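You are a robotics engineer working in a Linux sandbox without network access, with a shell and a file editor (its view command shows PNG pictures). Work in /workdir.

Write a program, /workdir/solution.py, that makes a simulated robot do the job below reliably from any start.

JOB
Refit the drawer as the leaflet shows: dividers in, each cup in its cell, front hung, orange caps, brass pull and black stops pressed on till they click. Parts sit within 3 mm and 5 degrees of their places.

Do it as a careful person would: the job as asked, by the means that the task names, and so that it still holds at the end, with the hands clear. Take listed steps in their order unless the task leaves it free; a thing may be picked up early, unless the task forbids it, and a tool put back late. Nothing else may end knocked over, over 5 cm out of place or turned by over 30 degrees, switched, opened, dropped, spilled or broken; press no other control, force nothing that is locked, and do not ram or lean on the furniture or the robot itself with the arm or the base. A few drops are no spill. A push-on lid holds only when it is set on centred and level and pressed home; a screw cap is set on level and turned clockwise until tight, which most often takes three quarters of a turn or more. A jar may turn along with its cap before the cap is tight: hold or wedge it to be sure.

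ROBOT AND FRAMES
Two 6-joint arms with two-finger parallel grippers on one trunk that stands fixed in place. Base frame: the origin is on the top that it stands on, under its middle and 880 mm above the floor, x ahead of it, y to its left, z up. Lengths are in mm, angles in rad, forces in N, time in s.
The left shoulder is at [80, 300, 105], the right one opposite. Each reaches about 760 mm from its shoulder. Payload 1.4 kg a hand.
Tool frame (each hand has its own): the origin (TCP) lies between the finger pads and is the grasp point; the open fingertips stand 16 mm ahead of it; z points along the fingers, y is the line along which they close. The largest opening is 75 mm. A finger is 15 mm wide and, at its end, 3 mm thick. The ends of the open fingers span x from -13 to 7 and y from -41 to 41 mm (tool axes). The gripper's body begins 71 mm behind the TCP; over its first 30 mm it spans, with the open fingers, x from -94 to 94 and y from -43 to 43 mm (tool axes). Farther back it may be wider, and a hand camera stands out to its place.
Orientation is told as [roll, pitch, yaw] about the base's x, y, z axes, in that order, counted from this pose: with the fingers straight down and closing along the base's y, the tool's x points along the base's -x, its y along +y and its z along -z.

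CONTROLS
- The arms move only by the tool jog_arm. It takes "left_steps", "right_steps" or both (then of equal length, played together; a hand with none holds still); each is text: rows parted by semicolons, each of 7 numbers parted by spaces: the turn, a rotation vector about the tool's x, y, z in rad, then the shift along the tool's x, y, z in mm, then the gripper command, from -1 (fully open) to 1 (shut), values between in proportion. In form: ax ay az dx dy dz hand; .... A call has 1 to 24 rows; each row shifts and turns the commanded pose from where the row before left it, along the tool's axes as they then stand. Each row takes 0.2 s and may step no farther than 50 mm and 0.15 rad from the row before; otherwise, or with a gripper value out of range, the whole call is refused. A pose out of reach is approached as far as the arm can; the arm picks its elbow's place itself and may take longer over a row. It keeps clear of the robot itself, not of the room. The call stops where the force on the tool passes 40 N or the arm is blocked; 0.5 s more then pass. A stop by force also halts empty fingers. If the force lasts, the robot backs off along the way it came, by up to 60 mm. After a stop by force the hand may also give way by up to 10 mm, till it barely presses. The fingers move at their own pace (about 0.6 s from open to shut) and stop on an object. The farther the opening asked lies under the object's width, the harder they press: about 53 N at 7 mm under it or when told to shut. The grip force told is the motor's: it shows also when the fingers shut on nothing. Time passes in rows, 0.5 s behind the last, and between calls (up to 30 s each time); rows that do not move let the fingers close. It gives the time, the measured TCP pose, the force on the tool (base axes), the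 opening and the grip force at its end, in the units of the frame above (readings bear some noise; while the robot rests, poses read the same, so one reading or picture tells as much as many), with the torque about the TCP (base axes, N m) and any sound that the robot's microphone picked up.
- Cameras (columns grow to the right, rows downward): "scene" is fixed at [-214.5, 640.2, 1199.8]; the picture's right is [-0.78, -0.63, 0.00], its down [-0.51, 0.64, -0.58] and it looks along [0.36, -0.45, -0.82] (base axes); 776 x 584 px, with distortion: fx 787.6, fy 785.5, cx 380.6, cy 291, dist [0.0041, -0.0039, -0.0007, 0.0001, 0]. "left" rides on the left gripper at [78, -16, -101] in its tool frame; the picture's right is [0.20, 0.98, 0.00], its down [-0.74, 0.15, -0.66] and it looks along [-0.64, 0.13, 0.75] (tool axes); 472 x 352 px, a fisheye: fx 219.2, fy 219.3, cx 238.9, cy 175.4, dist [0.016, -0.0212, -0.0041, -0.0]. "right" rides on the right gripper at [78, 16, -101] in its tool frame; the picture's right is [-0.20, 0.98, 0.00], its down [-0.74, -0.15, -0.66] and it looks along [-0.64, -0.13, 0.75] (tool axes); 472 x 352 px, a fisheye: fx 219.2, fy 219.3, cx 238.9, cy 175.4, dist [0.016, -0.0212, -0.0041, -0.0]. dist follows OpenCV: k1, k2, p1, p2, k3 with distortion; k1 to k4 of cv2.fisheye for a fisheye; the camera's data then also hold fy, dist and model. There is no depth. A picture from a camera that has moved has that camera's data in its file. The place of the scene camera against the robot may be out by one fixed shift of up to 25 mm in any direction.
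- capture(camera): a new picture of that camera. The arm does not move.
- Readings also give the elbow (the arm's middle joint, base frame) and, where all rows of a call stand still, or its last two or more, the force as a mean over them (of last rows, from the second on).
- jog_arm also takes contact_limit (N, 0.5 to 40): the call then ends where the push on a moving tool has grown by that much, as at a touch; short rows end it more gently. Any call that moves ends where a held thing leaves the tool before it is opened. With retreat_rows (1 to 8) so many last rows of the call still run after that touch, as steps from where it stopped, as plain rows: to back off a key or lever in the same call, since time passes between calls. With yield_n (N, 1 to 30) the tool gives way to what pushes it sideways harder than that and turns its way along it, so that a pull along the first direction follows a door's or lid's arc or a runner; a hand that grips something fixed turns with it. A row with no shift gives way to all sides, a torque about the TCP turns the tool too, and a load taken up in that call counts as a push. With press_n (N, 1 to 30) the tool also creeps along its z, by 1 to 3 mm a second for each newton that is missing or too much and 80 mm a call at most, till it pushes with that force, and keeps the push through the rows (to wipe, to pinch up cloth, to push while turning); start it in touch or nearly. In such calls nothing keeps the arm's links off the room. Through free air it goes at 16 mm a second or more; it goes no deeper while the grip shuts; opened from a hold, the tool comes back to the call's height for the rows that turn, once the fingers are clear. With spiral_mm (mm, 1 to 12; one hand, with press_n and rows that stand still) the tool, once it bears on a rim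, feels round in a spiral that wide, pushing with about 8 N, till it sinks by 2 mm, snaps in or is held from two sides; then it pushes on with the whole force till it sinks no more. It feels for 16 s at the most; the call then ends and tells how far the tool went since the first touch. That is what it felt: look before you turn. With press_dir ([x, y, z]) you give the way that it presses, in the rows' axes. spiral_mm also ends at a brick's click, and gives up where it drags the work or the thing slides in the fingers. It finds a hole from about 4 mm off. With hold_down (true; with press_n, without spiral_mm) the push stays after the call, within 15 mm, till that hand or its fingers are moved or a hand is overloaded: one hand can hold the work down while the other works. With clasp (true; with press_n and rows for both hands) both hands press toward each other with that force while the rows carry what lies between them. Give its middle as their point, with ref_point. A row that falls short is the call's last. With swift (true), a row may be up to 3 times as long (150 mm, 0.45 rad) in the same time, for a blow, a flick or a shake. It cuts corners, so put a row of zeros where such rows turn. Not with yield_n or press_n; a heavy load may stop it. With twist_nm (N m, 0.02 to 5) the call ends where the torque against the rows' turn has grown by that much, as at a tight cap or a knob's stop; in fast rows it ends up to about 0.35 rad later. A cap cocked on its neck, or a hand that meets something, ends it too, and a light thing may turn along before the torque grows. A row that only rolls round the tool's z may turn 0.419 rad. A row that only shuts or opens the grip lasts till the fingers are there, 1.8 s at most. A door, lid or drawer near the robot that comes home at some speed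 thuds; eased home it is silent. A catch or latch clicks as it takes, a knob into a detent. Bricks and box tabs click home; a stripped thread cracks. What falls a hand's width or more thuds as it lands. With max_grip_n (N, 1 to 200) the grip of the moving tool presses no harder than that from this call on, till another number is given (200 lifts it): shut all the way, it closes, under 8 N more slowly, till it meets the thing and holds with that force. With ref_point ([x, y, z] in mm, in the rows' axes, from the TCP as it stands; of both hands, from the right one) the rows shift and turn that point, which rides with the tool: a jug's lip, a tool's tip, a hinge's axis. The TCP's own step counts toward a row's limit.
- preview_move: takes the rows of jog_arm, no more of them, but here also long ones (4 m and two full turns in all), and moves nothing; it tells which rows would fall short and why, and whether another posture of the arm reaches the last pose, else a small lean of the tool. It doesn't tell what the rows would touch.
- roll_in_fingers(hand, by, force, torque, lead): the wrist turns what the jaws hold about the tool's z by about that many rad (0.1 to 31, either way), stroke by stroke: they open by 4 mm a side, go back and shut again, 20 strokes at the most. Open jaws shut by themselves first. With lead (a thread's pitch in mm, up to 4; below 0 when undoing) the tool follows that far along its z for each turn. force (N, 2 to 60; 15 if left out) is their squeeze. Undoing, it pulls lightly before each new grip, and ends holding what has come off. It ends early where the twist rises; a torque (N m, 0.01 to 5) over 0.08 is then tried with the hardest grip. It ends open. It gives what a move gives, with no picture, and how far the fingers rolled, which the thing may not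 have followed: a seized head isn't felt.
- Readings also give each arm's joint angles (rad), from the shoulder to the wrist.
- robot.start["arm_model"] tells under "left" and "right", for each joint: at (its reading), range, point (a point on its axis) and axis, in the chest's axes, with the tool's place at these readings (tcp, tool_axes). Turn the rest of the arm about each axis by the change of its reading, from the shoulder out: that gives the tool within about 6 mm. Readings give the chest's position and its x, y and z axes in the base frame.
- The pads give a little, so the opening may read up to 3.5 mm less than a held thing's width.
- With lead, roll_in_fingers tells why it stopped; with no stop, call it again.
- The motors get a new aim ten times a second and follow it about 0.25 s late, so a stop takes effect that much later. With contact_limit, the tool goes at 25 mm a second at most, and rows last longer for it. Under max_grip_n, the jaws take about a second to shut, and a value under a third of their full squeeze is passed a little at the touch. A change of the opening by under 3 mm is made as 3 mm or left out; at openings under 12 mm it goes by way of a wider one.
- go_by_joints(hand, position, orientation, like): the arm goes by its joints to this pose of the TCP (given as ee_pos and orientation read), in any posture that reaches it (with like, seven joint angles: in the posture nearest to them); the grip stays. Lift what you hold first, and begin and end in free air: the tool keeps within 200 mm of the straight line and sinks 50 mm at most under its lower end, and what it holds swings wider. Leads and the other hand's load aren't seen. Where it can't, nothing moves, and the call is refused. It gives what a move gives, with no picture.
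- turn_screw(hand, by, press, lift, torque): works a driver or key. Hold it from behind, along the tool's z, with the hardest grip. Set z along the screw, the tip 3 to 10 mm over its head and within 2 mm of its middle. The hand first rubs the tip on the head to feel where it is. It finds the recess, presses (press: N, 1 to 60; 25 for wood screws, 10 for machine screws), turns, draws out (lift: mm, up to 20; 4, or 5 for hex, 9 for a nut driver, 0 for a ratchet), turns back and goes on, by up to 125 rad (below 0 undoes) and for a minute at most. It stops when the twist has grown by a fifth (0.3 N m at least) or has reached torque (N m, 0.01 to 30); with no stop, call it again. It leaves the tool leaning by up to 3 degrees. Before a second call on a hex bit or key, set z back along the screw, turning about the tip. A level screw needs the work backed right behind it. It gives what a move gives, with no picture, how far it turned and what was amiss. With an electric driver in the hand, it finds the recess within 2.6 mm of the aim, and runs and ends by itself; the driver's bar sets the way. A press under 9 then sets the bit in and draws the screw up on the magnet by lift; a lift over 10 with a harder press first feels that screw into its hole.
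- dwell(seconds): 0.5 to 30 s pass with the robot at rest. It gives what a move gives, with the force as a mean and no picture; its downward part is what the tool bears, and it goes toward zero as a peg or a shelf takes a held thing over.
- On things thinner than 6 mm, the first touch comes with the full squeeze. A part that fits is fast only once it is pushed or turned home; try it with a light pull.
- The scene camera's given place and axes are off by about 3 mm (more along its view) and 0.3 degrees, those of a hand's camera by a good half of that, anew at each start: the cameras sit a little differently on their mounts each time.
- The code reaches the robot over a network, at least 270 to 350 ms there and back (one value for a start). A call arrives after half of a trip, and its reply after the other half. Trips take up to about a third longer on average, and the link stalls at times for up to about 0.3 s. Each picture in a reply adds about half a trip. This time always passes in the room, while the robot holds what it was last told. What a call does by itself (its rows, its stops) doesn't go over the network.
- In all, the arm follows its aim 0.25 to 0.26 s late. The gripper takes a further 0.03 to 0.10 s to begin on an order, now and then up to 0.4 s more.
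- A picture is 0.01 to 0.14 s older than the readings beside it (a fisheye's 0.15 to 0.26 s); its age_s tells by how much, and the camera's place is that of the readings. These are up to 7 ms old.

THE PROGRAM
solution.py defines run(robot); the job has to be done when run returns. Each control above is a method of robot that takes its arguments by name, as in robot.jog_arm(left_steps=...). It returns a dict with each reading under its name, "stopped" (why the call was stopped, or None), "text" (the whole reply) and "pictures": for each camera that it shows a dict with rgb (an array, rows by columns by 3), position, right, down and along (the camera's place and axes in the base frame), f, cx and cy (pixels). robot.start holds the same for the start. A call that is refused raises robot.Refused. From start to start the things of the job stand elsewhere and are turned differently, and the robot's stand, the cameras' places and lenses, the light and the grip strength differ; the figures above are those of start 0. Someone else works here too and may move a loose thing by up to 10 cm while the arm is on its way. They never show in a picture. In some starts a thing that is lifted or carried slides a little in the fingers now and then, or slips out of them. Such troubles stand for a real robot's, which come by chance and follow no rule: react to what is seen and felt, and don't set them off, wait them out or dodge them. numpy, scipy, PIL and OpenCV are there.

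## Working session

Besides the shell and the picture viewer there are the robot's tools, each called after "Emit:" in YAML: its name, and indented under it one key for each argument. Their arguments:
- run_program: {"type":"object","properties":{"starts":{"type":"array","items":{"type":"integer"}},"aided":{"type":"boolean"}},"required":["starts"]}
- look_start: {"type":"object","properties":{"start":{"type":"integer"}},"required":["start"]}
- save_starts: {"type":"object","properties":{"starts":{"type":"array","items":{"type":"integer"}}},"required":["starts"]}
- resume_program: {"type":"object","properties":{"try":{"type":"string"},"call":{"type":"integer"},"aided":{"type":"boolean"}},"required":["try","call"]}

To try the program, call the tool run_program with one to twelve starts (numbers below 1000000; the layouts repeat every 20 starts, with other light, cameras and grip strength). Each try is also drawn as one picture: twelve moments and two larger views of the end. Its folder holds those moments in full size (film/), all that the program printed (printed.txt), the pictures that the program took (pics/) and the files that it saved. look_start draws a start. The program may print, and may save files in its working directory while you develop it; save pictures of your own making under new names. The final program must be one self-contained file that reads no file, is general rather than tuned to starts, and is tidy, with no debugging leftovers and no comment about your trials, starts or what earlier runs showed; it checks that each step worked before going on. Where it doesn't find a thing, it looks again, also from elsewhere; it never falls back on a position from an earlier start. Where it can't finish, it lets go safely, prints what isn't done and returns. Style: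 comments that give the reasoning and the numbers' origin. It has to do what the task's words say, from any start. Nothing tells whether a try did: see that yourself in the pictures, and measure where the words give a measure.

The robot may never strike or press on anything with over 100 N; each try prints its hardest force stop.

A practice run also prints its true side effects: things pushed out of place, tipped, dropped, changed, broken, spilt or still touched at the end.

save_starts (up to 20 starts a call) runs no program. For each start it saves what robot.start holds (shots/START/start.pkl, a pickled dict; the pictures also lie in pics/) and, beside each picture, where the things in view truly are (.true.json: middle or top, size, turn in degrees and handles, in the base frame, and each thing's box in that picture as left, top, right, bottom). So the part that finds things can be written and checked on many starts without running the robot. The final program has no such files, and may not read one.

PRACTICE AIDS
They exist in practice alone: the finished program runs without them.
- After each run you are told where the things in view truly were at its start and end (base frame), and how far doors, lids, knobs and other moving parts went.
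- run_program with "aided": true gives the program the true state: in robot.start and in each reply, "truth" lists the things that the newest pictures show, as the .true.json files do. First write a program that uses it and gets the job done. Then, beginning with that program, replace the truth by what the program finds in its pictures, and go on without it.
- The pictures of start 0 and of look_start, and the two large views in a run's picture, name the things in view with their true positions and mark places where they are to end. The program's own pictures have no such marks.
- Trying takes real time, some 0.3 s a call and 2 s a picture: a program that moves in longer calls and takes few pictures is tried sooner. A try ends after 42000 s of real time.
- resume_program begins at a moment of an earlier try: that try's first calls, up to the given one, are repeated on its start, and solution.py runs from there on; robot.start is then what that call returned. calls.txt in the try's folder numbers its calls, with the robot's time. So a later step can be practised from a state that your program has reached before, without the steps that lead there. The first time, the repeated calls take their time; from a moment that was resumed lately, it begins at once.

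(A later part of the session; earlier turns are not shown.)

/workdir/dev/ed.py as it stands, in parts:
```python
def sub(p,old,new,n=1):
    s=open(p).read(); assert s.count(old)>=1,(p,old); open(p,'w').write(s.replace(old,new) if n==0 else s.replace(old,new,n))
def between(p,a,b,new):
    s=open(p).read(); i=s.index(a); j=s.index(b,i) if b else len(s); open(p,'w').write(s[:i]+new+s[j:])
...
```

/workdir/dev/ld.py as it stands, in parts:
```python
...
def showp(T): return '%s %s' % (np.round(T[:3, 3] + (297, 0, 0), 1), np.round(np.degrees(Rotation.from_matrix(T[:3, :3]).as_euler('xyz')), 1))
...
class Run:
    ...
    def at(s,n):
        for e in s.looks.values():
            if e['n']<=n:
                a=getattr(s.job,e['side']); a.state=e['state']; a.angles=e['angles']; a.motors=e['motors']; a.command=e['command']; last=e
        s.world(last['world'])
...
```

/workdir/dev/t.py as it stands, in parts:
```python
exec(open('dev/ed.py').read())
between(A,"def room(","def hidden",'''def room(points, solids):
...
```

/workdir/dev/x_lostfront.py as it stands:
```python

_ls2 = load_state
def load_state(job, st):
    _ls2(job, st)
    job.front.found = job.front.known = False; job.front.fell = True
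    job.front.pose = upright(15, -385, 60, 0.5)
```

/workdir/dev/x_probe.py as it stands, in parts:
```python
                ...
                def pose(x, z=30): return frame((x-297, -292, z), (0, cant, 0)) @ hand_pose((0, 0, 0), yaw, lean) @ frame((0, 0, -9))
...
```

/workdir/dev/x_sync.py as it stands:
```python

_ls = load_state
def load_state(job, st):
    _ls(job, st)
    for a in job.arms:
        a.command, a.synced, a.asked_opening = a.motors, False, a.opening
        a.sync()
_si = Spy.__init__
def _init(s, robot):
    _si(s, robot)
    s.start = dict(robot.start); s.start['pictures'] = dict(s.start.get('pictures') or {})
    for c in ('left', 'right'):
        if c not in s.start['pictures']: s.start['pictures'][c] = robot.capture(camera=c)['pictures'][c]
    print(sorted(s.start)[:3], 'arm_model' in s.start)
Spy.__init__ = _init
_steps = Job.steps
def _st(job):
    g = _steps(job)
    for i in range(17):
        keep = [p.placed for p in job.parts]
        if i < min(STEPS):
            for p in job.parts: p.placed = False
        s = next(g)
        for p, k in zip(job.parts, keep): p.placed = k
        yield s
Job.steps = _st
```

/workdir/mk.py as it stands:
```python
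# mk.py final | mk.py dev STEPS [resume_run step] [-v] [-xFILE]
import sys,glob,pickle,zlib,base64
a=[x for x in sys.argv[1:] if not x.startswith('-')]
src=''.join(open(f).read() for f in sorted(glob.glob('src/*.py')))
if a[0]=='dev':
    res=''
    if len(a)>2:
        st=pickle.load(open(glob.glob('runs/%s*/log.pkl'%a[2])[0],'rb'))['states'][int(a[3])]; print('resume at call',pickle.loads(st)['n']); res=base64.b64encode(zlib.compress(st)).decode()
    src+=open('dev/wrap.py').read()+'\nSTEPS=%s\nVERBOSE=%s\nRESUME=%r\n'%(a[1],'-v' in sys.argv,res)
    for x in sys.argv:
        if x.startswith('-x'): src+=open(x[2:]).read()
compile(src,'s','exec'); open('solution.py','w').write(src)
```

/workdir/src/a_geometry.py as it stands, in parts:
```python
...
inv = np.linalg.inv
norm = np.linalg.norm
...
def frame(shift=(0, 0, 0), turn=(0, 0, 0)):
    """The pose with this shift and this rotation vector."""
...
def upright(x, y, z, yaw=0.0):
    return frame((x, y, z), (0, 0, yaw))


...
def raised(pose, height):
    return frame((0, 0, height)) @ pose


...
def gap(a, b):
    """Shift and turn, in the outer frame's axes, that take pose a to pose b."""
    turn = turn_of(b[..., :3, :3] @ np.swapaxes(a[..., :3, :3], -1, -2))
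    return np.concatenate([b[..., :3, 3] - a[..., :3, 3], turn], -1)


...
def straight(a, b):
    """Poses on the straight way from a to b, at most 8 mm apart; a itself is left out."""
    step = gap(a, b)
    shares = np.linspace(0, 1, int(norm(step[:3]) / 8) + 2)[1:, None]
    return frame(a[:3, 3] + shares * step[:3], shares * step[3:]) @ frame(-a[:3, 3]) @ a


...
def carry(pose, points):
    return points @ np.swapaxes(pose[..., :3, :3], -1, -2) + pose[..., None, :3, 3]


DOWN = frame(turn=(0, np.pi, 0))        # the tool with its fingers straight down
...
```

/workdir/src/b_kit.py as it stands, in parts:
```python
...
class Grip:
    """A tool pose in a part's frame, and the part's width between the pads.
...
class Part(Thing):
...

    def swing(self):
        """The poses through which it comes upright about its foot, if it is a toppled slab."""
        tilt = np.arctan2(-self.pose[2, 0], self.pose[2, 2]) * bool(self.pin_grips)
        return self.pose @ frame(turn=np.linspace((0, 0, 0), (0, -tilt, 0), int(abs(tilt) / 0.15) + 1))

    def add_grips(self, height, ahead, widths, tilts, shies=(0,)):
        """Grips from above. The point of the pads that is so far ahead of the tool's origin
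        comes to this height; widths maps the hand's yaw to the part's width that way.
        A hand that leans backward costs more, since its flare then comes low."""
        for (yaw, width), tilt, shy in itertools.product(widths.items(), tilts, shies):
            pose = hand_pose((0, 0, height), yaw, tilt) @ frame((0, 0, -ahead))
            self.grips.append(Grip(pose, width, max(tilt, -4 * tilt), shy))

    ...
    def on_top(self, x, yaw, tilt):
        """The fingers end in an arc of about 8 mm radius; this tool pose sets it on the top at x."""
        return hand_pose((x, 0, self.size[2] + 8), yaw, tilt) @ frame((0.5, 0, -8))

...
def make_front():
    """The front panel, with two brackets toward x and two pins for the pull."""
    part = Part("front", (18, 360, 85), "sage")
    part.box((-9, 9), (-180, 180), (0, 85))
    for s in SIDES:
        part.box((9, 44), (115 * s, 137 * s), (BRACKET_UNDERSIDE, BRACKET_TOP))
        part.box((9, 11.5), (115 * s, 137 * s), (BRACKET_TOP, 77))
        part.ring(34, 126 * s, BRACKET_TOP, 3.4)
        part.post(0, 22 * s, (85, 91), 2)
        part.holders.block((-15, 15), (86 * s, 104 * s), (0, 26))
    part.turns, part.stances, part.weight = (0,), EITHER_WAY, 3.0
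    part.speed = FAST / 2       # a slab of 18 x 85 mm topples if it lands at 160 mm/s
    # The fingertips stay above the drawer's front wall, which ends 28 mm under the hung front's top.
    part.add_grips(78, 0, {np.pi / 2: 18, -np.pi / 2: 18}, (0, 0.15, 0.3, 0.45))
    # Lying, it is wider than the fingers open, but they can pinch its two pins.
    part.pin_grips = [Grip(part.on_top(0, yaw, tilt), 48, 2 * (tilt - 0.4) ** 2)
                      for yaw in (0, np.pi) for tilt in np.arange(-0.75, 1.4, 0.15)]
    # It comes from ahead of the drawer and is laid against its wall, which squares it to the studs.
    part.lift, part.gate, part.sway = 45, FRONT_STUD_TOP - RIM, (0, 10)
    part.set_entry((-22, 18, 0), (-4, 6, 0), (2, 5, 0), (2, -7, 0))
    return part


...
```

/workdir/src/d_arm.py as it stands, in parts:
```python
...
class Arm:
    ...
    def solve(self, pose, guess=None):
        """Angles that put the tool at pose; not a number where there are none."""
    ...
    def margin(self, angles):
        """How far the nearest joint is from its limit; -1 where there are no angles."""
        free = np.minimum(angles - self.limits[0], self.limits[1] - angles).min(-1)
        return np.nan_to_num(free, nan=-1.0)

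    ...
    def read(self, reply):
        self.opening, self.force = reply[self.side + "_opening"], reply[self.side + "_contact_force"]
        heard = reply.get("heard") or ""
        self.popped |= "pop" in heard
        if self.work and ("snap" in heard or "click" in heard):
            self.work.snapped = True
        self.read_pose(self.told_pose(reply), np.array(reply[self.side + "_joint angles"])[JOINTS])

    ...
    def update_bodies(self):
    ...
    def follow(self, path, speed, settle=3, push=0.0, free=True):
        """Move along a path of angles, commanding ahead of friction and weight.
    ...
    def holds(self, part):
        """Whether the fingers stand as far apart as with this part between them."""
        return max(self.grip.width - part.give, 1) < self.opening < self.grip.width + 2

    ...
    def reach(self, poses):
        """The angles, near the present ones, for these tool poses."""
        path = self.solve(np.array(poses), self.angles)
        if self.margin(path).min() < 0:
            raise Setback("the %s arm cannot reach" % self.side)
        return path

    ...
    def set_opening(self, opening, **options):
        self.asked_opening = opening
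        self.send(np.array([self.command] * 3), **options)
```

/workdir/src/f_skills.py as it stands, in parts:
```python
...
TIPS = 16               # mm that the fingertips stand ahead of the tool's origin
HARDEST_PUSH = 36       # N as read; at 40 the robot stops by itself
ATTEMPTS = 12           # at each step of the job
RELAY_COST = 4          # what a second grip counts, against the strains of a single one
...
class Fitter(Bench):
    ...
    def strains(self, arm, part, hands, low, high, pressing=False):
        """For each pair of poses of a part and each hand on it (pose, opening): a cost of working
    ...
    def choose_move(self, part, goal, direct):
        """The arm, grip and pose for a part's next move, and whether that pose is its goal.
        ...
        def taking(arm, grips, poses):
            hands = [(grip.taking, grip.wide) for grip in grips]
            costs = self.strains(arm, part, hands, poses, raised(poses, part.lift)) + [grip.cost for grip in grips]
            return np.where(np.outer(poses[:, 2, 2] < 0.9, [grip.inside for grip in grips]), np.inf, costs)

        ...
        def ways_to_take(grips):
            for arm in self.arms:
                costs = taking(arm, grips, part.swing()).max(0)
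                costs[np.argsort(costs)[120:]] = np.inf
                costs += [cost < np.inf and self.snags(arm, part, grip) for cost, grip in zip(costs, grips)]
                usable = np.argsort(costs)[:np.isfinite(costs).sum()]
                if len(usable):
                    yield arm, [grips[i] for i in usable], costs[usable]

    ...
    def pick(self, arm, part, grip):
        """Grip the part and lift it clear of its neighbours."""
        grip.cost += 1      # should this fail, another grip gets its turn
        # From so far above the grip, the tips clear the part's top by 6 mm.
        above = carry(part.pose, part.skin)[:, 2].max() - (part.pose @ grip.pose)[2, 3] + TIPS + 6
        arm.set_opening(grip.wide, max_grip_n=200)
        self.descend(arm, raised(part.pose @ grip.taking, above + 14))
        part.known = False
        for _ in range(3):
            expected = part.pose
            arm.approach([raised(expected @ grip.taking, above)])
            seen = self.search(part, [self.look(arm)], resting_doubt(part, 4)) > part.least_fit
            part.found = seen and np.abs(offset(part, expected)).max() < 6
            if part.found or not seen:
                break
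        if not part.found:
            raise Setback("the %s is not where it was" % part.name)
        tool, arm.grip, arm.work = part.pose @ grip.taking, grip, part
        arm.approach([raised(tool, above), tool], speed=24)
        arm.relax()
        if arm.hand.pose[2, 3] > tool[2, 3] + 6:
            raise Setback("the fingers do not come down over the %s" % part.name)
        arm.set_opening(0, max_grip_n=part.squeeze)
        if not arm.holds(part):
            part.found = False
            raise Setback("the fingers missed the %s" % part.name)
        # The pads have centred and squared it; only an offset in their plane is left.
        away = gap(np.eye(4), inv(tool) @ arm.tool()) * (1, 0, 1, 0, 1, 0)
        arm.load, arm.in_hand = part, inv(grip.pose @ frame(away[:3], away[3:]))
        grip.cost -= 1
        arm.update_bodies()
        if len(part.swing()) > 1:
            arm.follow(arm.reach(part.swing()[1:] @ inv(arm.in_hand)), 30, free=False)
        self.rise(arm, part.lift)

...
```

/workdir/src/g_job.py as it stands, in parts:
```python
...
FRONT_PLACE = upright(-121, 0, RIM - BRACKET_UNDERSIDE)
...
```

View /workdir/runs/041_start144/film.png

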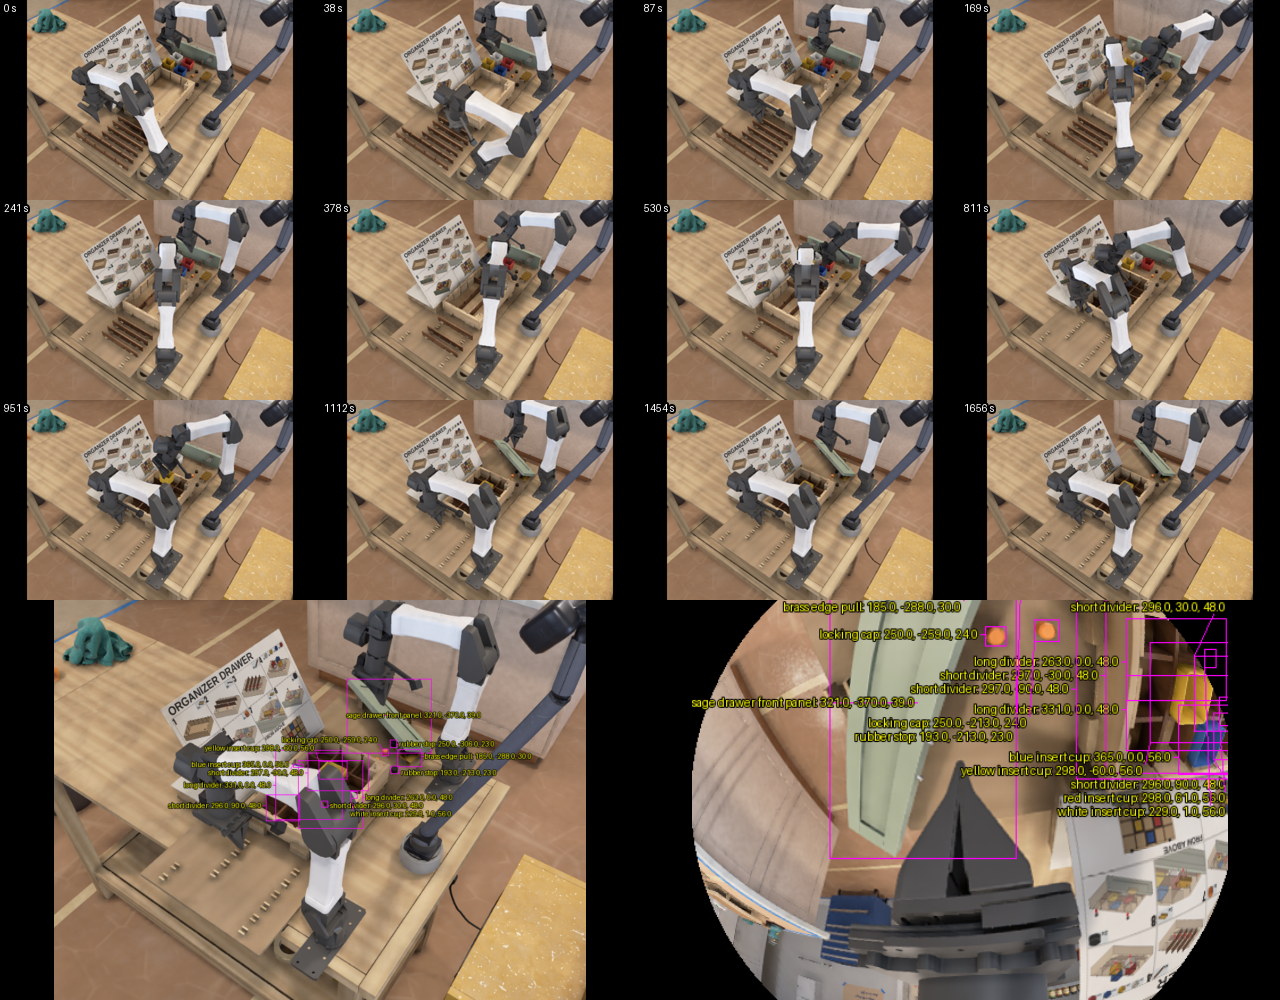

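```bash
cd /workdir; cat dev/ld.py; sed -n 1,196p src/a_geometry.py | grep -n "def hand_pose" -A12; cat dev/t47.py | head -30
```

```text
# load sources + a run's log for offline work
import sys,pickle,time,glob
exec(''.join(open(f).read() for f in sorted(glob.glob('/workdir/src/*.py'))))
np.set_printoptions(precision=2,suppress=True,linewidth=190)
class Fake:
    class Refused(Exception): pass
    def preview_move(s,**k): return dict(text='')
def showp(T): return '%s %s' % (np.round(T[:3, 3] + (297, 0, 0), 1), np.round(np.degrees(Rotation.from_matrix(T[:3, :3]).as_euler('xyz')), 1))
MM=np.array([1,1,1,1e3,1e3,1e3])
class Run:
    def __init__(s,name):
        s.dir=glob.glob('/workdir/runs/%s*'%name)[0]; d=pickle.load(open(s.dir+'/log.pkl','rb')); s.log=d['log']; s.states=d['states']
        s.robot=Fake(); s.robot.start=s.log[0]['r']; s.job=Job(s.robot); s.looks={e['n']:e for e in s.log if e['k']=='look'}
        if s.states:
            for a,d in zip((s.job.left,s.job.right),pickle.loads(s.states[min(s.states)])['arms']): a.__dict__.update(d)
    def world(s,w):
        for p,d in zip(s.job.parts,w['parts']):
            if len(d)==4: p.pose,p.known,p.found,p.placed=d[0].copy(),*d[1:]
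        for a,(pose,o) in zip((s.job.left,s.job.right),w['hands']):
            a.opening=o; a.load=None; a.update_bodies(); a.hand.pose=pose.copy()
    def at(s,n):
        for e in s.looks.values():
            if e['n']<=n:
                a=getattr(s.job,e['side']); a.state=e['state']; a.angles=e['angles']; a.motors=e['motors']; a.command=e['command']; last=e
        s.world(last['world'])
    def view(s,n):
        e=s.looks[n]; a=getattr(s.job,e['side']); rgb=cv2.imdecode(e['png'],1)
        o=e['world']['hands'][e['side']=='right'][1]
        v=View(a.lens,e['pose'].copy(),a.lens.mask(make_hand(o),a.mount),rgb); v.arm=a; v.rgb=rgb; v.n=n; v.located=e['located']; return v
    def overlay(s,view,things,sc=2,dots=True,label=''):
        im=cv2.resize(view.rgb,None,fx=sc,fy=sc,interpolation=cv2.INTER_CUBIC)
        if dots:
          for th in things:
            for e in view.visible_edges([th],s.job.obstacles(view.arm)):
              for t in (.25,.75):
                u=(view.pixels(e[0]*t+e[1]*(1-t))+.5)*sc-.5; cv2.circle(im,tuple(np.round(u*16).astype(int)),10,(0,255,0) if isinstance(th,Part) else (0,255,255),-1,cv2.LINE_AA,4)
        im=np.ascontiguousarray(im[::-1,::-1]); return im
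def sheet(ims,cols,f='v/a.png',labels=None):
    ims=[np.ascontiguousarray(i) for i in ims]
    for i,l in zip(ims,labels or []): cv2.putText(i,str(l),(4,14),0,.5,(255,255,0),1)
    while len(ims)%cols: ims.append(ims[0]*0)
    cv2.imwrite('/workdir/'+f,np.vstack([np.hstack(ims[i:i+cols]) for i in range(0,len(ims),cols)])[...,::-1])
def crop(r,n,P,half=45,size=400,things=(),gain=1.3):
    """virtual pinhole view toward P (base frame), up = z"""
    v=r.view(n); P=np.array(P,float)-(297,0,0); eye=v.pose[:3,3]; w=(P-eye)/norm(P-eye); up=np.array([0,0,1.]) if abs(w[2])<.95 else np.array([1.,0,0])
    rt=np.cross(w,up); rt/=norm(rt); dn=np.cross(w,rt); g=(np.arange(size)-size/2+.5)/size*2*half
    pts=P+g[None,:,None]*rt+g[:,None,None]*dn; px=v.pixels(pts).astype(np.float32)
    im=cv2.remap(v.rgb,px,None,cv2.INTER_CUBIC); im=(255*np.clip(im/255.*gain,0,1)**.8).astype(np.uint8)
    def to(Q):
        d=Q-eye; d=d/(d@w)[...,None]*norm(P-eye); return (np.stack([d@rt,d@dn],-1)/half/2*size+size/2-.5)
    for th in things:
        for e in v.visible_edges([th],th.solids()):
            for t in (.15,.5,.85): cv2.circle(im,tuple(np.round(to(e[0]*t+e[1]*(1-t))*16).astype(int)),12,(0,255,255),-1,cv2.LINE_AA,4)
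    return im
def view_list(r):
    import re
    return [(int(m[1]),np.array(m[2].split(),float)+(0 if 1 else 0),m[3]) for m in re.finditer(r'\[(\d+) \d+s\] VIEW \[(.*?)\] (.*)',open(r.dir+'/printed.txt').read())]
def truth(dirname, which='start'):
    import json,re
    n=int(dirname.split('start')[-1])%20; out={}
    for f in glob.glob('/workdir/shots/%d/pics/*scene.true.json'%n):
        d=json.load(open(f))
        for t in (d if isinstance(d,list) else d.get('things',d)): out[t['name'],tuple(t['centre'])]=t
    T=[]
    for (name,c),t in out.items():
        nm={'sage drawer front panel':'front','brass edge pull':'brass pull','locking cap':'orange cap','rubber stop':'black stop'}.get(name,name.replace(' insert',''))
        if not any(w in nm for w in ('front','pull','cap','stop','divider',' cup')): continue
        yaw=np.radians(t['yaw']+(0 if 'divider' in nm else 90)); c=np.array(c)
        if nm=='front': c=c+(0,-17.5,0)
        T.append((nm,upright(c[0]-297,c[1],t['foot_top_z'][0],yaw)))
    return T
def spy_search(job):
    f=job.search
    def g(part,*a,**k):
        fit=f(part,*a,**k); job.spied.append((part.name,fit,part.pose.copy())); return fit
    job.search=g; job.spied=[]
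91:def hand_pose(point, yaw, tilt):
92-    """Fingers down, leaning about their closing line so that they point away from the camera."""
93-    return (frame(point, np.multiply.outer(yaw, (0, 0, 1)))
94-            @ frame(turn=np.multiply.outer(tilt, (0, -1, 0))) @ DOWN)
95-
96-
97-# ---------------------------------------------------------------- things
98-
99-class Thing:
100-    """A rigid body: edges to match in pictures, and blocks that hide and obstruct."""
101-
102-    def __init__(self, name):
103-        self.name = name
# coverage of grips over random places of a dropped part: t47.py RUN step partidx count
exec(open('/workdir/dev/ld.py').read())
R=Run(sys.argv[1]); job=R.job
st=pickle.loads(R.states[int(sys.argv[2])]); R.at(st['n'])
for p,d in zip(job.parts,st['parts']):
    if d[4] is not None: p.holders.pose=d[4]; job.fixed.append(p.holders)
for a,d in zip(job.arms,st['arms']): a.home=d['home']; a.angles=a.home; a.update_bodies()
p=job.parts[int(sys.argv[3])]; N=int(sys.argv[4]); print(p.name)
im=np.full((600,1800,3),255,np.uint8)
def px(P): return (int(900-P[1]*2),int(460-(P[0]+0)*2-10+0)) if 0 else (int(900-P[1]*2),int((230-P[0])*1.2))
for th in job.present():
    if th is p: continue
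    for c in carry(th.pose,th.corners.reshape(-1,3)).reshape(-1,8,3):
        if np.abs(c).max()<900: cv2.polylines(im,[cv2.convexHull(np.array([px(q) for q in c]))],True,(160,160,160))
def best(grips):
    b=np.inf
    for arm in job.arms:
        hands=[(g.taking,g.wide) for g in grips]
        c=job.strains(arm,p,hands,p.pose[None],raised(p.pose,p.lift)[None])[0]+[g.cost for g in grips]
        b=min(b,c.min())
    return b
n=0; res=[]; t0=time.time()
while n<N:
    x,y=RNG.uniform((-230,-430),(205,430)); 
    z=FLOOR if abs(x)<100 and abs(y)<150 else BOARD if x>-147 else 0
    if 'inside' in sys.argv and z!=FLOOR: continue
    if 'inside' not in sys.argv and (z==FLOOR or y>0 and 'stop' not in p.name and 'cap' not in p.name): continue
    p.pose=upright(x,y,z,RNG.uniform(-np.pi,np.pi)); p.found=True
    if room(carry(raised(p.pose,.6),p.skin),solids_of([t for t in job.present() if t is not p])).min()<0.3 or not job.vacant(p): continue
    n+=1; a=best(p.grips); b=a if a<np.inf else best(p.odd_grips(1500)); res.append((a,b))
```

```bash
cd /workdir; cat > dev/t50.py <<'E'
# pin grips on a toppled front
exec(open('/workdir/dev/ld.py').read())
R=Run('040_start144'); job=R.job
st=pickle.loads(R.states[11]); R.at(st['n'])
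for p,d in zip(job.parts,st['parts']):
    if d[4] is not None: p.holders.pose=d[4]; job.fixed.append(p.holders)
for a,d in zip(job.arms,st['arms']): a.home=d['home']; a.angles=a.home; a.update_bodies()
p=job.front; p.found=True
p.pose=frame((296.4-297,-411.5,37.8),Rotation.from_euler('xyz',(3.8,66.7,62.7),degrees=True).as_rotvec())
arm=job.right; sw=p.swing(); print(len(sw), showp(sw[-1]))
if __name__=='__main__':
  for nm,grips in (('pin',p.pin_grips),('plain',p.grips)):
    hands=[(g.taking,g.wide) for g in grips]
    c=job.strains(arm,p,hands,sw,raised(sw,p.lift))
    for g,cc in zip(grips,c.T):
        T=sw@g.pose; q=arm.solve(T); q2=arm.solve(raised(T,45))
        print(nm,showp(T[0]@DOWN),'margin',np.round(arm.margin(q)[[0,len(sw)//2,-1]],2),np.round(arm.margin(q2)[[0,-1]],2),'cost',np.round(cc[[0,len(sw)//2,-1]],1), np.round(q[0],2))
E
OMP_NUM_THREADS=1 python3 dev/t50.py
```

```text
8 [ 296.4 -411.5   37.8] [ 1.5  0.  59.2]
pin [ 344.9 -331.9   72.3] [ 175.6   70.2 -125. ] margin [-2.03 -0.5  -0.13] [-2.18 -0.3 ] cost [inf inf inf] [ 0.24  2.42 -0.73  3.57  2.32  0.36]
pin [ 345.  -331.8   73.5] [ 172.3   78.8 -128.4] margin [-0.93 -0.4  -0.06] [-2.04 -0.24] cost [inf inf inf] [0.26 1.4  1.18 2.46 2.33 0.21]
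pin [ 345.1 -331.7   74.7] [ 149.3   87.1 -151.5] margin [-1.78 -0.3  -0.01] [-0.88 -0.19] cost [inf inf inf] [ 0.28  2.23 -0.71  3.32  2.33  0.07]
pin [ 345.  -331.8   75.8] [13.9 83.8 73.1] margin [-1.68 -0.21  0.03] [-1.78 -0.15] cost [inf inf inf] [ 0.29  2.15 -0.73  3.21  2.31 -0.07]
pin [ 344.9 -332.1   77. ] [ 5.9 75.3 64.9] margin [-0.57 -0.13  0.06] [-1.68 -0.12] cost [inf inf inf] [ 0.29  1.11  1.23  2.1   2.29 -0.2 ]
pin [ 344.7 -332.5   78.1] [ 3.8 66.7 62.7] margin [-0.45 -0.06  0.08] [-0.57 -0.1 ] cost [inf inf inf] [ 0.28  1.    1.27  1.98  2.24 -0.32]
pin [ 344.4 -333.    79.1] [ 2.8 58.1 61.6] margin [-0.33  0.    0.09] [-0.46 -0.09] cost [inf inf inf] [ 0.27  0.89  1.33  1.86  2.19 -0.43]
pin [ 344.  -333.7   80.1] [ 2.3 49.5 61. ] margin [-0.22  0.06  0.09] [-0.36 -0.09] cost [inf inf inf] [ 0.25  0.78  1.39  1.75  2.13 -0.53]
pin [ 343.6 -334.5   80.9] [ 2.  40.9 60.5] margin [-0.11  0.11  0.07] [-0.27 -0.11] cost [inf inf inf] [ 0.23  0.67  1.45  1.65  2.06 -0.62]
pin [ 343.1 -335.4   81.5] [ 1.8 32.4 60.2] margin [-0.01  0.15 -2.59] [-0.18 -2.59] cost [inf inf inf] [ 0.19  0.56  1.52  1.55  1.97 -0.71]
pin [ 342.6 -336.3   82. ] [ 1.6 23.8 59.9] margin [ 0.08  0.17 -2.46] [-0.09 -2.46] cost [inf inf inf] [ 0.15  0.46  1.58  1.46  1.88 -0.79]
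pin [ 342.  -337.3   82.4] [ 1.6 15.2 59.6] margin [ 0.16  0.19 -2.31] [-0.01 -2.31] cost [inf inf inf] [ 0.1   0.37  1.65  1.38  1.78 -0.86]
pin [ 341.4 -338.3   82.5] [ 1.5  6.6 59.4] margin [ 0.24  0.19 -2.12] [ 0.06 -2.13] cost [inf inf inf] [ 0.04  0.28  1.71  1.3   1.66 -0.94]
pin [ 340.7 -339.4   82.5] [ 1.5 -2.  59.2] margin [ 0.3   0.18 -1.9 ] [ 0.12 -1.9 ] cost [0.4 inf inf] [-0.03  0.2   1.77  1.23  1.54 -1.01]
pin [ 340.1 -340.4   82.3] [  1.5 -10.6  58.9] margin [ 0.36 -2.58 -1.63] [ 0.18 -1.63] cost [0.3 inf inf] [-0.1   0.14  1.84  1.18  1.4  -1.07]
pin [ 343.  -335.5   81.6] [  -1.6  -23.8 -120.1] margin [-2.07  0.18  0.03] [-2.07 -0.14] cost [inf inf inf] [-0.05  0.25  1.72  1.46  1.93 -4.13]
pin [ 343.5 -334.6   81. ] [  -1.8  -32.4 -119.8] margin [-1.96 -2.53  0.07] [-1.96 -0.11] cost [inf inf inf] [ 0.02  0.34  1.64  1.57  2.04 -4.02]
pin [ 344.  -333.8   80.2] [  -2.   -40.9 -119.5] margin [-1.85 -2.44  0.09] [-1.85 -0.09] cost [inf inf inf] [ 0.08  0.43  1.57  1.69  2.13 -3.91]
pin [ 344.4 -333.1   79.3] [  -2.3  -49.5 -119. ] margin [-1.72 -2.35  0.1 ] [-1.72 -0.08] cost [inf inf inf] [ 0.14  0.54  1.49  1.82  2.2  -3.78]
pin [ 344.7 -332.6   78.3] [  -2.8  -58.1 -118.4] margin [-1.59 -2.25  0.1 ] [-1.59 -0.08] cost [inf inf inf] [ 0.18  0.65  1.41  1.96  2.26 -3.65]
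pin [ 344.9 -332.1   77.2] [  -3.8  -66.7 -117.3] margin [-1.45 -2.14  0.08] [-1.45 -0.1 ] cost [inf inf inf] [ 0.22  0.77  1.35  2.11  2.3  -3.51]
pin [ 345.  -331.9   76. ] [  -5.9  -75.3 -115.1] margin [-1.3  -2.01 -2.54] [-1.3  -2.53] cost [inf inf inf] [ 0.25  0.89  1.29  2.25  2.33 -3.36]
pin [ 345.1 -331.7   74.9] [ -13.9  -83.8 -106.9] margin [-1.16 -1.88 -2.44] [-1.16 -2.43] cost [inf inf inf] [ 0.27  1.    1.24  2.39  2.33 -3.22]
pin [ 345.  -331.7   73.7] [-149.3  -87.1   28.5] margin [-1.02 -1.74 -2.33] [-2.08 -2.33] cost [inf inf inf] [ 0.28  1.1   1.21  2.52  2.33 -3.07]
pin [ 344.9 -331.9   72.5] [-172.3  -78.8   51.6] margin [-2.09 -1.58 -2.21] [-1.19 -2.2 ] cost [inf inf inf] [ 0.29  2.14 -0.73  3.63  2.31 -2.94]
pin [ 344.7 -332.2   71.3] [-175.6  -70.2   55. ] margin [-1.21 -1.42 -2.07] [-1.28 -2.07] cost [inf inf inf] [ 0.29  1.29  1.2   2.74  2.28 -2.81]
pin [ 344.4 -332.7   70.3] [-176.8  -61.7   56.4] margin [-1.29 -1.25 -1.92] [-1.35 -1.92] cost [inf inf inf] [ 0.28  1.37  1.22  2.83  2.23 -2.69]
pin [ 344.  -333.3   69.3] [-177.5  -53.1   57.2] margin [-1.37 -1.08 -1.75] [-2.56 -1.75] cost [inf inf inf] [ 0.27  1.43  1.26  2.9   2.18 -2.58]
pin [ 343.5 -334.    68.5] [-177.9  -44.5   57.7] margin [-2.52 -1.06 -1.56] [-1.46 -1.56] cost [inf inf inf] [ 0.25  2.53 -0.83  4.05  2.11 -2.48]
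pin [ 343.  -334.8   67.7] [-178.1  -35.9   58.1] margin [-1.47 -2.4  -1.35] [-2.78 -1.36] cost [inf inf inf] [ 0.22  1.55  1.34  3.01  2.03 -2.39]
plain [ 333.8 -350.4   68.6] [ 66.7  -1.5 149.2] margin [-2.34 -1.76 -1.28] [-2.34 -1.28] cost [inf inf inf] [0.3  0.73 1.63 1.89 2.23 4.4 ]
plain [ 333.8 -350.4   68.6] [ 67.2  -4.9 141.3] margin [-2.35 -1.77 -1.27] [-2.35 -1.27] cost [inf inf inf] [0.26 0.81 1.5  2.   2.13 4.41]
plain [ 333.8 -350.4   68.6] [ 68.1  -8.1 133.3] margin [-2.36 -1.77 -1.25] [-2.36 -1.25] cost [inf inf inf] [0.21 0.89 1.36 2.1  2.03 4.42]
plain [ 333.8 -350.4   68.6] [ 69.5 -11.3 125.2] margin [-2.36 -1.77 -1.24] [-2.36 -1.24] cost [inf inf inf] [0.16 0.98 1.22 2.21 1.93 4.42]
plain [ 333.8 -350.4   68.6] [-66.7   1.5 -30.8] margin [-0.49 -0.    0.15] [-0.62 -0.03] cost [inf inf inf] [0.14 0.95 1.21 2.02 2.37 1.15]
plain [ 333.8 -350.4   68.6] [-66.8  -1.9 -22.9] margin [-0.36  0.15  0.31] [-0.5   0.13] cost [inf inf 0.3] [0.19 0.86 1.35 1.89 2.46 1.11]
plain [ 333.8 -350.4   68.6] [-67.3  -5.3 -15. ] margin [-0.22  0.3   0.46] [-0.36  0.28] cost [inf 0.4 0.2] [0.24 0.77 1.5  1.75 2.55 1.06]
plain [ 333.8 -350.4   68.6] [-68.2  -8.5  -7. ] margin [-0.05  0.47  0.61] [-0.2   0.44] cost [inf 0.2 0.1] [0.28 0.67 1.65 1.59 2.65 0.98]
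```

```bash
cd /workdir; cat dev/t44.py; for d in runs/0{26,29,33,34,35,40}_start*; do if grep -q "left the tool\|left the fingers" $d/out.txt; then python3 - "$d" <<'E'
import sys,re
L=open(sys.argv[1]+'/out.txt').read().split('\n'); last=''; 
for i,l in enumerate(L):
    if 'grip ' in l and 'pick' in l: last=l
    if 'SETBACK' in l and ('left the tool' in l or 'left the fingers' in l):
        nxt=[x for x in L[i:] if 'DETECT' in x][:1]
        print(sys.argv[1][5:], re.sub(r'\s+',' ',last)[:32], last.split()[-1], '|', re.sub(r'\s+',' ',nxt[0])[:90] if nxt else None, '| FAIL' if any('Traceback' in x for x in L) else '')
E
fi; done
```

```text
import re,glob
for f in sorted(glob.glob('runs/02[3569]_*/out.txt')+glob.glob('runs/03[3-9]_*/out.txt')+glob.glob('runs/04*/out.txt')):
    L=open(f).read().split('\n'); g=None
    for i,l in enumerate(L):
        if '] grip ' in l: g=l
        if 'SETBACK' in l and ('held thing left' in l or 'has left the fingers' in l):
            d=next((x for x in L[i:i+400] if 'DETECT' in x and 'None' not in x),'')
            m=re.search(r'grip (\w+) (.*?) pick (\[.*?\])',g)
            print(f[5:-8],m[1][0],m[2],'from',re.sub(r'\s+',' ',m[3]),'R' if 'RELAY' in g else 'F',re.sub(r'\s+',' ',d.split('DETECT')[-1])[:70],'FAIL' if 'Traceback' in '\n'.join(L) else '')
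026_start78 [488 923s] grip right front pick RELAY | [512 981s] DETECT front [ 335.1 -411.3 16.9] [ 0.1 -0.1 89.8] | FAIL
026_start78 [534 1055s] grip right front pic final | [558 1098s] DETECT front [419.4 35.9 -0. ] [ -0. -0. 179.7] | FAIL
026_start78 [675 1493s] grip left front pick final | [705 1574s] DETECT front [342.5 63.5 15.9] [ 0. 0. -0.7] | FAIL
026_start85 [521 1003s] grip right front pic RELAY | [563 1100s] DETECT front [418.3 -43.2 0. ] [ 0.3 -0.2 179.6] | FAIL
029_start94 [473 924s] grip right front pick RELAY | [497 986s] DETECT front [ 336.5 -411.4 16.4] [-0.1 0.2 89.9] 
029_start96 [416 835s] grip right white cup  final | [443 885s] DETECT white cup None | FAIL
033_start101 [806 1273s] grip right brass pul final | [833 1371s] DETECT brass pull [ 192.7 -284.2 21.9] [ 0. -0.1 0.2] 
033_start105 [503 1001s] grip right front pic final | [528 1046s] DETECT front [ 356.2 -382.4 16.3] [-0.1 -0.1 -8.1] 
033_start112 [489 962s] grip right front pick final | [507 1003s] DETECT front [ 350.9 -346.9 16.7] [ 0.2 0. 10. ] 
033_start127 [527 1028s] grip right front pic RELAY | [554 1095s] DETECT front None | FAIL
035_start122 [670 1160s] grip right orange ca RELAY | [697 1231s] DETECT orange cap [ 278. -176. 16.] [0. 0. 0.] | FAIL
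035_start126 [434 848s] grip right white cup  final | [460 891s] DETECT white cup [ 402. -326.6 16.1] [-0. -0.4 -0.4] 
035_start130 [52 90s] grip left long divider  final | [77 159s] DETECT long divider [328.6 371.2 15.5] [ 0.1 -0. -0. ] 
035_start131 [1053 1652s] grip left black sto final | [1081 1718s] DETECT black stop None 
035_start132 [837 1320s] grip right brass pul final | [864 1368s] DETECT brass pull None | FAIL
040_start144 [338 701s] grip right blue cup p final | [364 746s] DETECT blue cup [ 315. -226.5 16.3] [ 0.1 -0.3 -0.2] | FAIL
040_start144 [532 1075s] grip right front pic RELAY | [559 1136s] DETECT front None | FAIL
```

```bash
cd /workdir; sed -n 1,96p src/a_geometry.py; cat dev/x_topple.py
```

```text
"""Refit the organiser drawer: dividers, cups, front, caps, pull and stops, in the leaflet's order.

The arms' readings are out by some millimetres and degrees, but the fits leave less than one.
So the hand cameras lay an edge model of the kit on each picture. That tells where the camera
is against the drawer, which corrects a model of the arm, and how each part stands or lies in
the hand. A part is looked at again before it is taken, aligned above its place, lowered with
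a light push and checked afterward; a push fit counts only once it was heard to snap.
Lengths are in mm, angles in rad and forces in N.
"""
import itertools

import cv2
import numpy as np
from scipy.fft import fft2, ifft2
from scipy.ndimage import gaussian_filter1d, label, maximum_filter, uniform_filter1d
from scipy.spatial.transform import Rotation

inv = np.linalg.inv
norm = np.linalg.norm
RNG = np.random.default_rng(0)
SIDES = (-1, 1)
FAST, SLOW = 160, 16    # mm/s: through free air, and close to the work


class Setback(Exception):
    """A step did not work; the caller may look again and try anew."""


TROUBLES = (Setback, ValueError)    # numpy raises the second where a fit has no solution


# ---------------------------------------------------------------- poses
# Poses are 4 x 4 matrices, and most helpers also take stacks of them.

def frame(shift=(0, 0, 0), turn=(0, 0, 0)):
    """The pose with this shift and this rotation vector."""
    shift, turn = np.broadcast_arrays(np.asarray(shift, float), np.asarray(turn, float))
    pose = np.zeros(shift.shape[:-1] + (4, 4))
    rotation = Rotation.from_rotvec(turn.reshape(-1, 3).copy())
    pose[..., :3, :3] = rotation.as_matrix().reshape(shift.shape + (3,))
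    pose[..., :3, 3] = shift
    pose[..., 3, 3] = 1
    return pose


def upright(x, y, z, yaw=0.0):
    return frame((x, y, z), (0, 0, yaw))


def yaw_of(pose):
    return np.arctan2(-pose[0, 1], pose[1, 1])


def raised(pose, height):
    return frame((0, 0, height)) @ pose


def turn_of(matrix):
    return Rotation.from_matrix(matrix.reshape(-1, 3, 3)).as_rotvec().reshape(matrix.shape[:-1])


def gap(a, b):
    """Shift and turn, in the outer frame's axes, that take pose a to pose b."""
    turn = turn_of(b[..., :3, :3] @ np.swapaxes(a[..., :3, :3], -1, -2))
    return np.concatenate([b[..., :3, 3] - a[..., :3, 3], turn], -1)


def motion(step, centre):
    """The rigid motion that turns by step[3:] about centre and shifts by step[:3]."""
    return frame(centre + step[:3], step[3:]) @ frame(-centre)


def straight(a, b):
    """Poses on the straight way from a to b, at most 8 mm apart; a itself is left out."""
    step = gap(a, b)
    shares = np.linspace(0, 1, int(norm(step[:3]) / 8) + 2)[1:, None]
    return frame(a[:3, 3] + shares * step[:3], shares * step[3:]) @ frame(-a[:3, 3]) @ a


def unit(vectors):
    return vectors / norm(vectors, axis=-1, keepdims=True)


def carry(pose, points):
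    return points @ np.swapaxes(pose[..., :3, :3], -1, -2) + pose[..., None, :3, 3]


DOWN = frame(turn=(0, np.pi, 0))        # the tool with its fingers straight down


def hand_pose(point, yaw, tilt):
    """Fingers down, leaning about their closing line so that they point away from the camera."""
    return (frame(point, np.multiply.outer(yaw, (0, 0, 1)))
            @ frame(turn=np.multiply.outer(tilt, (0, -1, 0))) @ DOWN)



_install = Fitter.install
def _topple(self, part, goal):
    if part.falls and not getattr(part, 'toppled', 0):
        part.toppled = 1; arm = self.right
        rng = np.random.default_rng(int(abs(arm.state[0]) * 1000) + len(part.name))
        fall = part.falls[rng.integers(8)]
        for _ in range(2):
            self.make_way()
            grips = [g for g in part.grips if not g.inside]
            take = self.strains(arm, part, [(g.taking, g.wide) for g in grips], part.pose[None], raised(part.pose, part.lift)[None])[0]
            rests = self.resting_places(part, 300); rests = part.alike(rests[(rests[:, 2, 3] > 5) & (rests[:, 0, 3] > -40) & (rests[:, 0, 3] < 150)] @ fall)
            c = take + self.strains(arm, part, [(g.pose, g.wide) for g in grips], rests, raised(rests, part.lift))
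            ok = np.argwhere(c < max(3, c.min() + 1))
            if not np.isfinite(c.min()): say('TOPPLE impossible'); break
            i, j = ok[rng.integers(len(ok))]; say('TOPPLE', showp(rests[i]), len(ok), c[i, j])
            self.pick(arm, part, grips[j]); self.set_down(arm, rests[i])
        part.found = False; part.fell = True; say('TOPPLED', showp(part.pose))
    return _install(self, part, goal)
Fitter.install = _topple
```

```bash
cd /workdir; python3 - <<'E'
exec(open('dev/ed.py').read())
sub(A, '''def straight(a, b):
    """Poses on the straight way from a to b, at most 8 mm apart; a itself is left out."""
    step = gap(a, b)
    shares = np.linspace(0, 1, int(norm(step[:3]) / 8) + 2)[1:, None]
''', '''def straight(a, b, count=0):
    """So many poses on the straight way from a to b, else one every 8 mm; a itself is left out."""
    step = gap(a, b)
    shares = np.linspace(0, 1, (count or int(norm(step[:3]) / 8) + 1) + 1)[1:, None]
''')
between(B, '    def swing(self):', '    def add_grips(', '''    def swing(self):
        """The poses through which it comes upright about its lower edge, if it is a toppled slab."""
        tilt = np.arctan2(-self.pose[2, 0], self.pose[2, 2]) * bool(self.pin_grips)
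        edge = frame((np.sign(tilt) * self.size[0] / 2, 0, 0))
        turns = frame(turn=np.linspace((0, 0, 0), (0, -tilt, 0), int(abs(tilt) / 0.15) + 1))
        return self.pose @ edge @ turns @ inv(edge)

''')
sub(B, '''    part.pin_grips = [Grip(part.on_top(0, yaw, tilt), 48, 2 * (tilt - 0.4) ** 2)
                      for yaw in (0, np.pi) for tilt in np.arange(-0.75, 1.4, 0.15)]
''', '''    # On these it also pivots, as far as the hand cannot lean along while it is swung upright.
    for yaw, first, last in itertools.product((0, np.pi), np.arange(-0.75, 1.6, 0.15), np.arange(-0.3, 0.8, 0.15)):
        part.pin_grips.append(Grip(part.on_top(0, yaw, last), 48, abs(first - last)))
        part.pin_grips[-1].taking = part.on_top(0, yaw, first)
''')
sub(B, "part.lift, part.gate, part.sway = 45,", "part.lift, part.gate, part.sway = 30,")
sub(F, '''                costs = taking(arm, grips, part.swing()).max(0)
''', '''                costs, swung = taking(arm, grips, part.pose[None])[0], part.swing()[1:][-1:]
                if len(swung):
                    costs += self.strains(arm, part, [(grip.pose, grip.width) for grip in grips], swung, swung)[0]
''')
sub(F, '''        above = carry(part.pose, part.skin)[:, 2].max() - (part.pose @ grip.pose)[2, 3] + TIPS + 6
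''', '''        above = carry(part.pose, part.skin)[:, 2].max() - (part.pose @ grip.taking)[2, 3] + TIPS + 6
''')
sub(F, '''        arm.set_opening(0, max_grip_n=part.squeeze)
        if not arm.holds(part):
''', '''        swing = part.swing()[1:]
        if len(swing):
            # This squeeze bears twice the front's weight and yet lets it pivot.
            arm.set_opening(0, max_grip_n=6)
            tools = swing @ straight(grip.taking, grip.pose, len(swing))
            arm.follow(arm.reach(tools), 30, free=False)
            tool = tools[-1]
        arm.set_opening(0, max_grip_n=part.squeeze)
        if not arm.holds(part):
''')
sub(F, '''        if len(part.swing()) > 1:
            arm.follow(arm.reach(part.swing()[1:] @ inv(arm.in_hand)), 30, free=False)
''', '')
E
cat dev/ed.py | head -20; cat > dev/t51.py <<'E'
__name__='x'
exec(open('/workdir/dev/t50.py').read())
t=time.time(); a,g,pose,fin=job.choose_move(p,FRONT_PLACE,True)
print(a.side,showp(p.pose@g.taking@DOWN),showp(sw[-1]@g.pose@DOWN),showp(pose),showp(pose@g.pose@DOWN),fin,g.width,time.time()-t)
E
OMP_NUM_THREADS=1 python3 dev/t51.py
```

```text
def sub(p,old,new,n=1):
    s=open(p).read(); assert s.count(old)>=1,(p,old); open(p,'w').write(s.replace(old,new) if n==0 else s.replace(old,new,n))
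def between(p,a,b,new):
    s=open(p).read(); i=s.index(a); j=s.index(b,i) if b else len(s); open(p,'w').write(s[:i]+new+s[j:])
A,B,C,D,E_,F,G,W='src/a_geometry.py','src/b_kit.py','src/c_vision.py','src/d_arm.py','src/e_bench.py','src/f_skills.py','src/g_job.py','dev/wrap.py'
8 [ 293.4 -416.1   29.5] [ 1.5  0.  59.2]
right [ 340.7 -339.4   82.5] [ 1.5 -2.  59.2] [ 294.2 -419.9  130. ] [  1.6 -17.2  58.7] [ 319.1 -365.5   16. ] [  0.    0.  -20.5] [ 316.5 -364.5  116.5] [  0.  -17.2 -20.5] False 48 20.697978496551514
```

```bash
cd /workdir; sed -i 's/^ATTEMPTS = 12 /ATTEMPTS = 12 /' src/f_skills.py; cat >> dev/x_lostfront.py <<'E'
ATTEMPTS = 3
E
python3 mk.py dev '(11,)' 040_start144 11 -xdev/x_sync.py -xdev/x_lostfront.py
```

```text
resume at call 527
```

Emit:
resume_program:
  try: "040_start144"
  call: 547
  aided: true

```text
start 144: the program ran to its end; ended at 1326 s after 68 calls; force stops 0; side effects: none; picture: runs/042_start144/film.png
truly, at the start (base frame, mm): long divider middle [330.0, 408.0, 34.0], turned 0.0 degrees; long divider middle [330.0, 371.0, 34.0], turned 0.0 degrees; short divider middle [285.0, 334.0, 34.0], turned 0.0 degrees; short divider middle [285.0, 297.0, 34.0], turned 0.0 degrees; short divider middle [285.0, 260.0, 34.0], turned 0.0 degrees; short divider middle [285.0, 223.0, 34.0], turned 0.0 degrees; sage drawer front panel middle [340.0, -393.0, 62.0], turned 0.0 degrees; red insert cup middle [315.0, -309.0, 42.0], turned -90.0 degrees; blue insert cup middle [315.0, -227.0, 42.0], turned -90.0 degrees; yellow insert cup middle [407.0, -244.0, 42.0], turned -90.0 degrees; white insert cup middle [395.0, -315.0, 42.0], turned -99.0 degrees; brass edge pull middle [183.0, -292.0, 30.0], turned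 -90.0 degrees; locking cap middle [250.0, -213.0, 24.0], turned -90.0 degrees; rubber stop middle [250.0, -306.0, 23.0], turned -90.0 degrees; locking cap middle [250.0, -259.0, 24.0], turned -90.0 degrees; rubber stop middle [193.0, -213.0, 23.0], turned -90.0 degrees
truly, at the end (base frame, mm): long divider middle [263.0, 0.0, 48.0], turned -90.0 degrees; long divider middle [331.0, 0.0, 48.0], turned -90.0 degrees; short divider middle [296.0, 90.0, 48.0], turned 0.0 degrees; short divider middle [297.0, -30.0, 48.0], turned 0.0 degrees; short divider middle [297.0, -90.0, 48.0], turned 0.0 degrees; short divider middle [296.0, 30.0, 48.0], turned 0.0 degrees; sage drawer front panel middle [316.0, -387.0, 65.0], turned -31.0 degrees; red insert cup middle [298.0, 61.0, 56.0], turned -90.0 degrees; blue insert cup middle [365.0, 0.0, 56.0], turned -90.0 degrees; yellow insert cup middle [298.0, -60.0, 56.0], turned -90.0 degrees; white insert cup middle [229.0, 1.0, 56.0], turned -91.0 degrees; brass edge pull middle [188.0, -281.0, 31.0], turned -90.0 degrees; locking cap middle [250.0, -213.0, 24.0], turned -90.0 degrees; rubber stop middle [250.0, -306.0, 23.0], turned -90.0 degrees; locking cap middle [250.0, -259.0, 24.0], turned -90.0 degrees; rubber stop middle [193.0, -213.0, 23.0], turned -90.0 degrees
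['arm_model', 'chest axes', 'chest position'] True
Setback: the right arm stopped: stopped in row 9 (right hand): the held thing left the tool; the commanded pose is now the measured one.
Setback: the fingers missed the front.
Setback: the right arm stopped: stopped in row 12 (right hand): the held thing left the tool; the commanded pose is now the measured one.
step 11 <run_path>.Setback: one step failed 3 times
```

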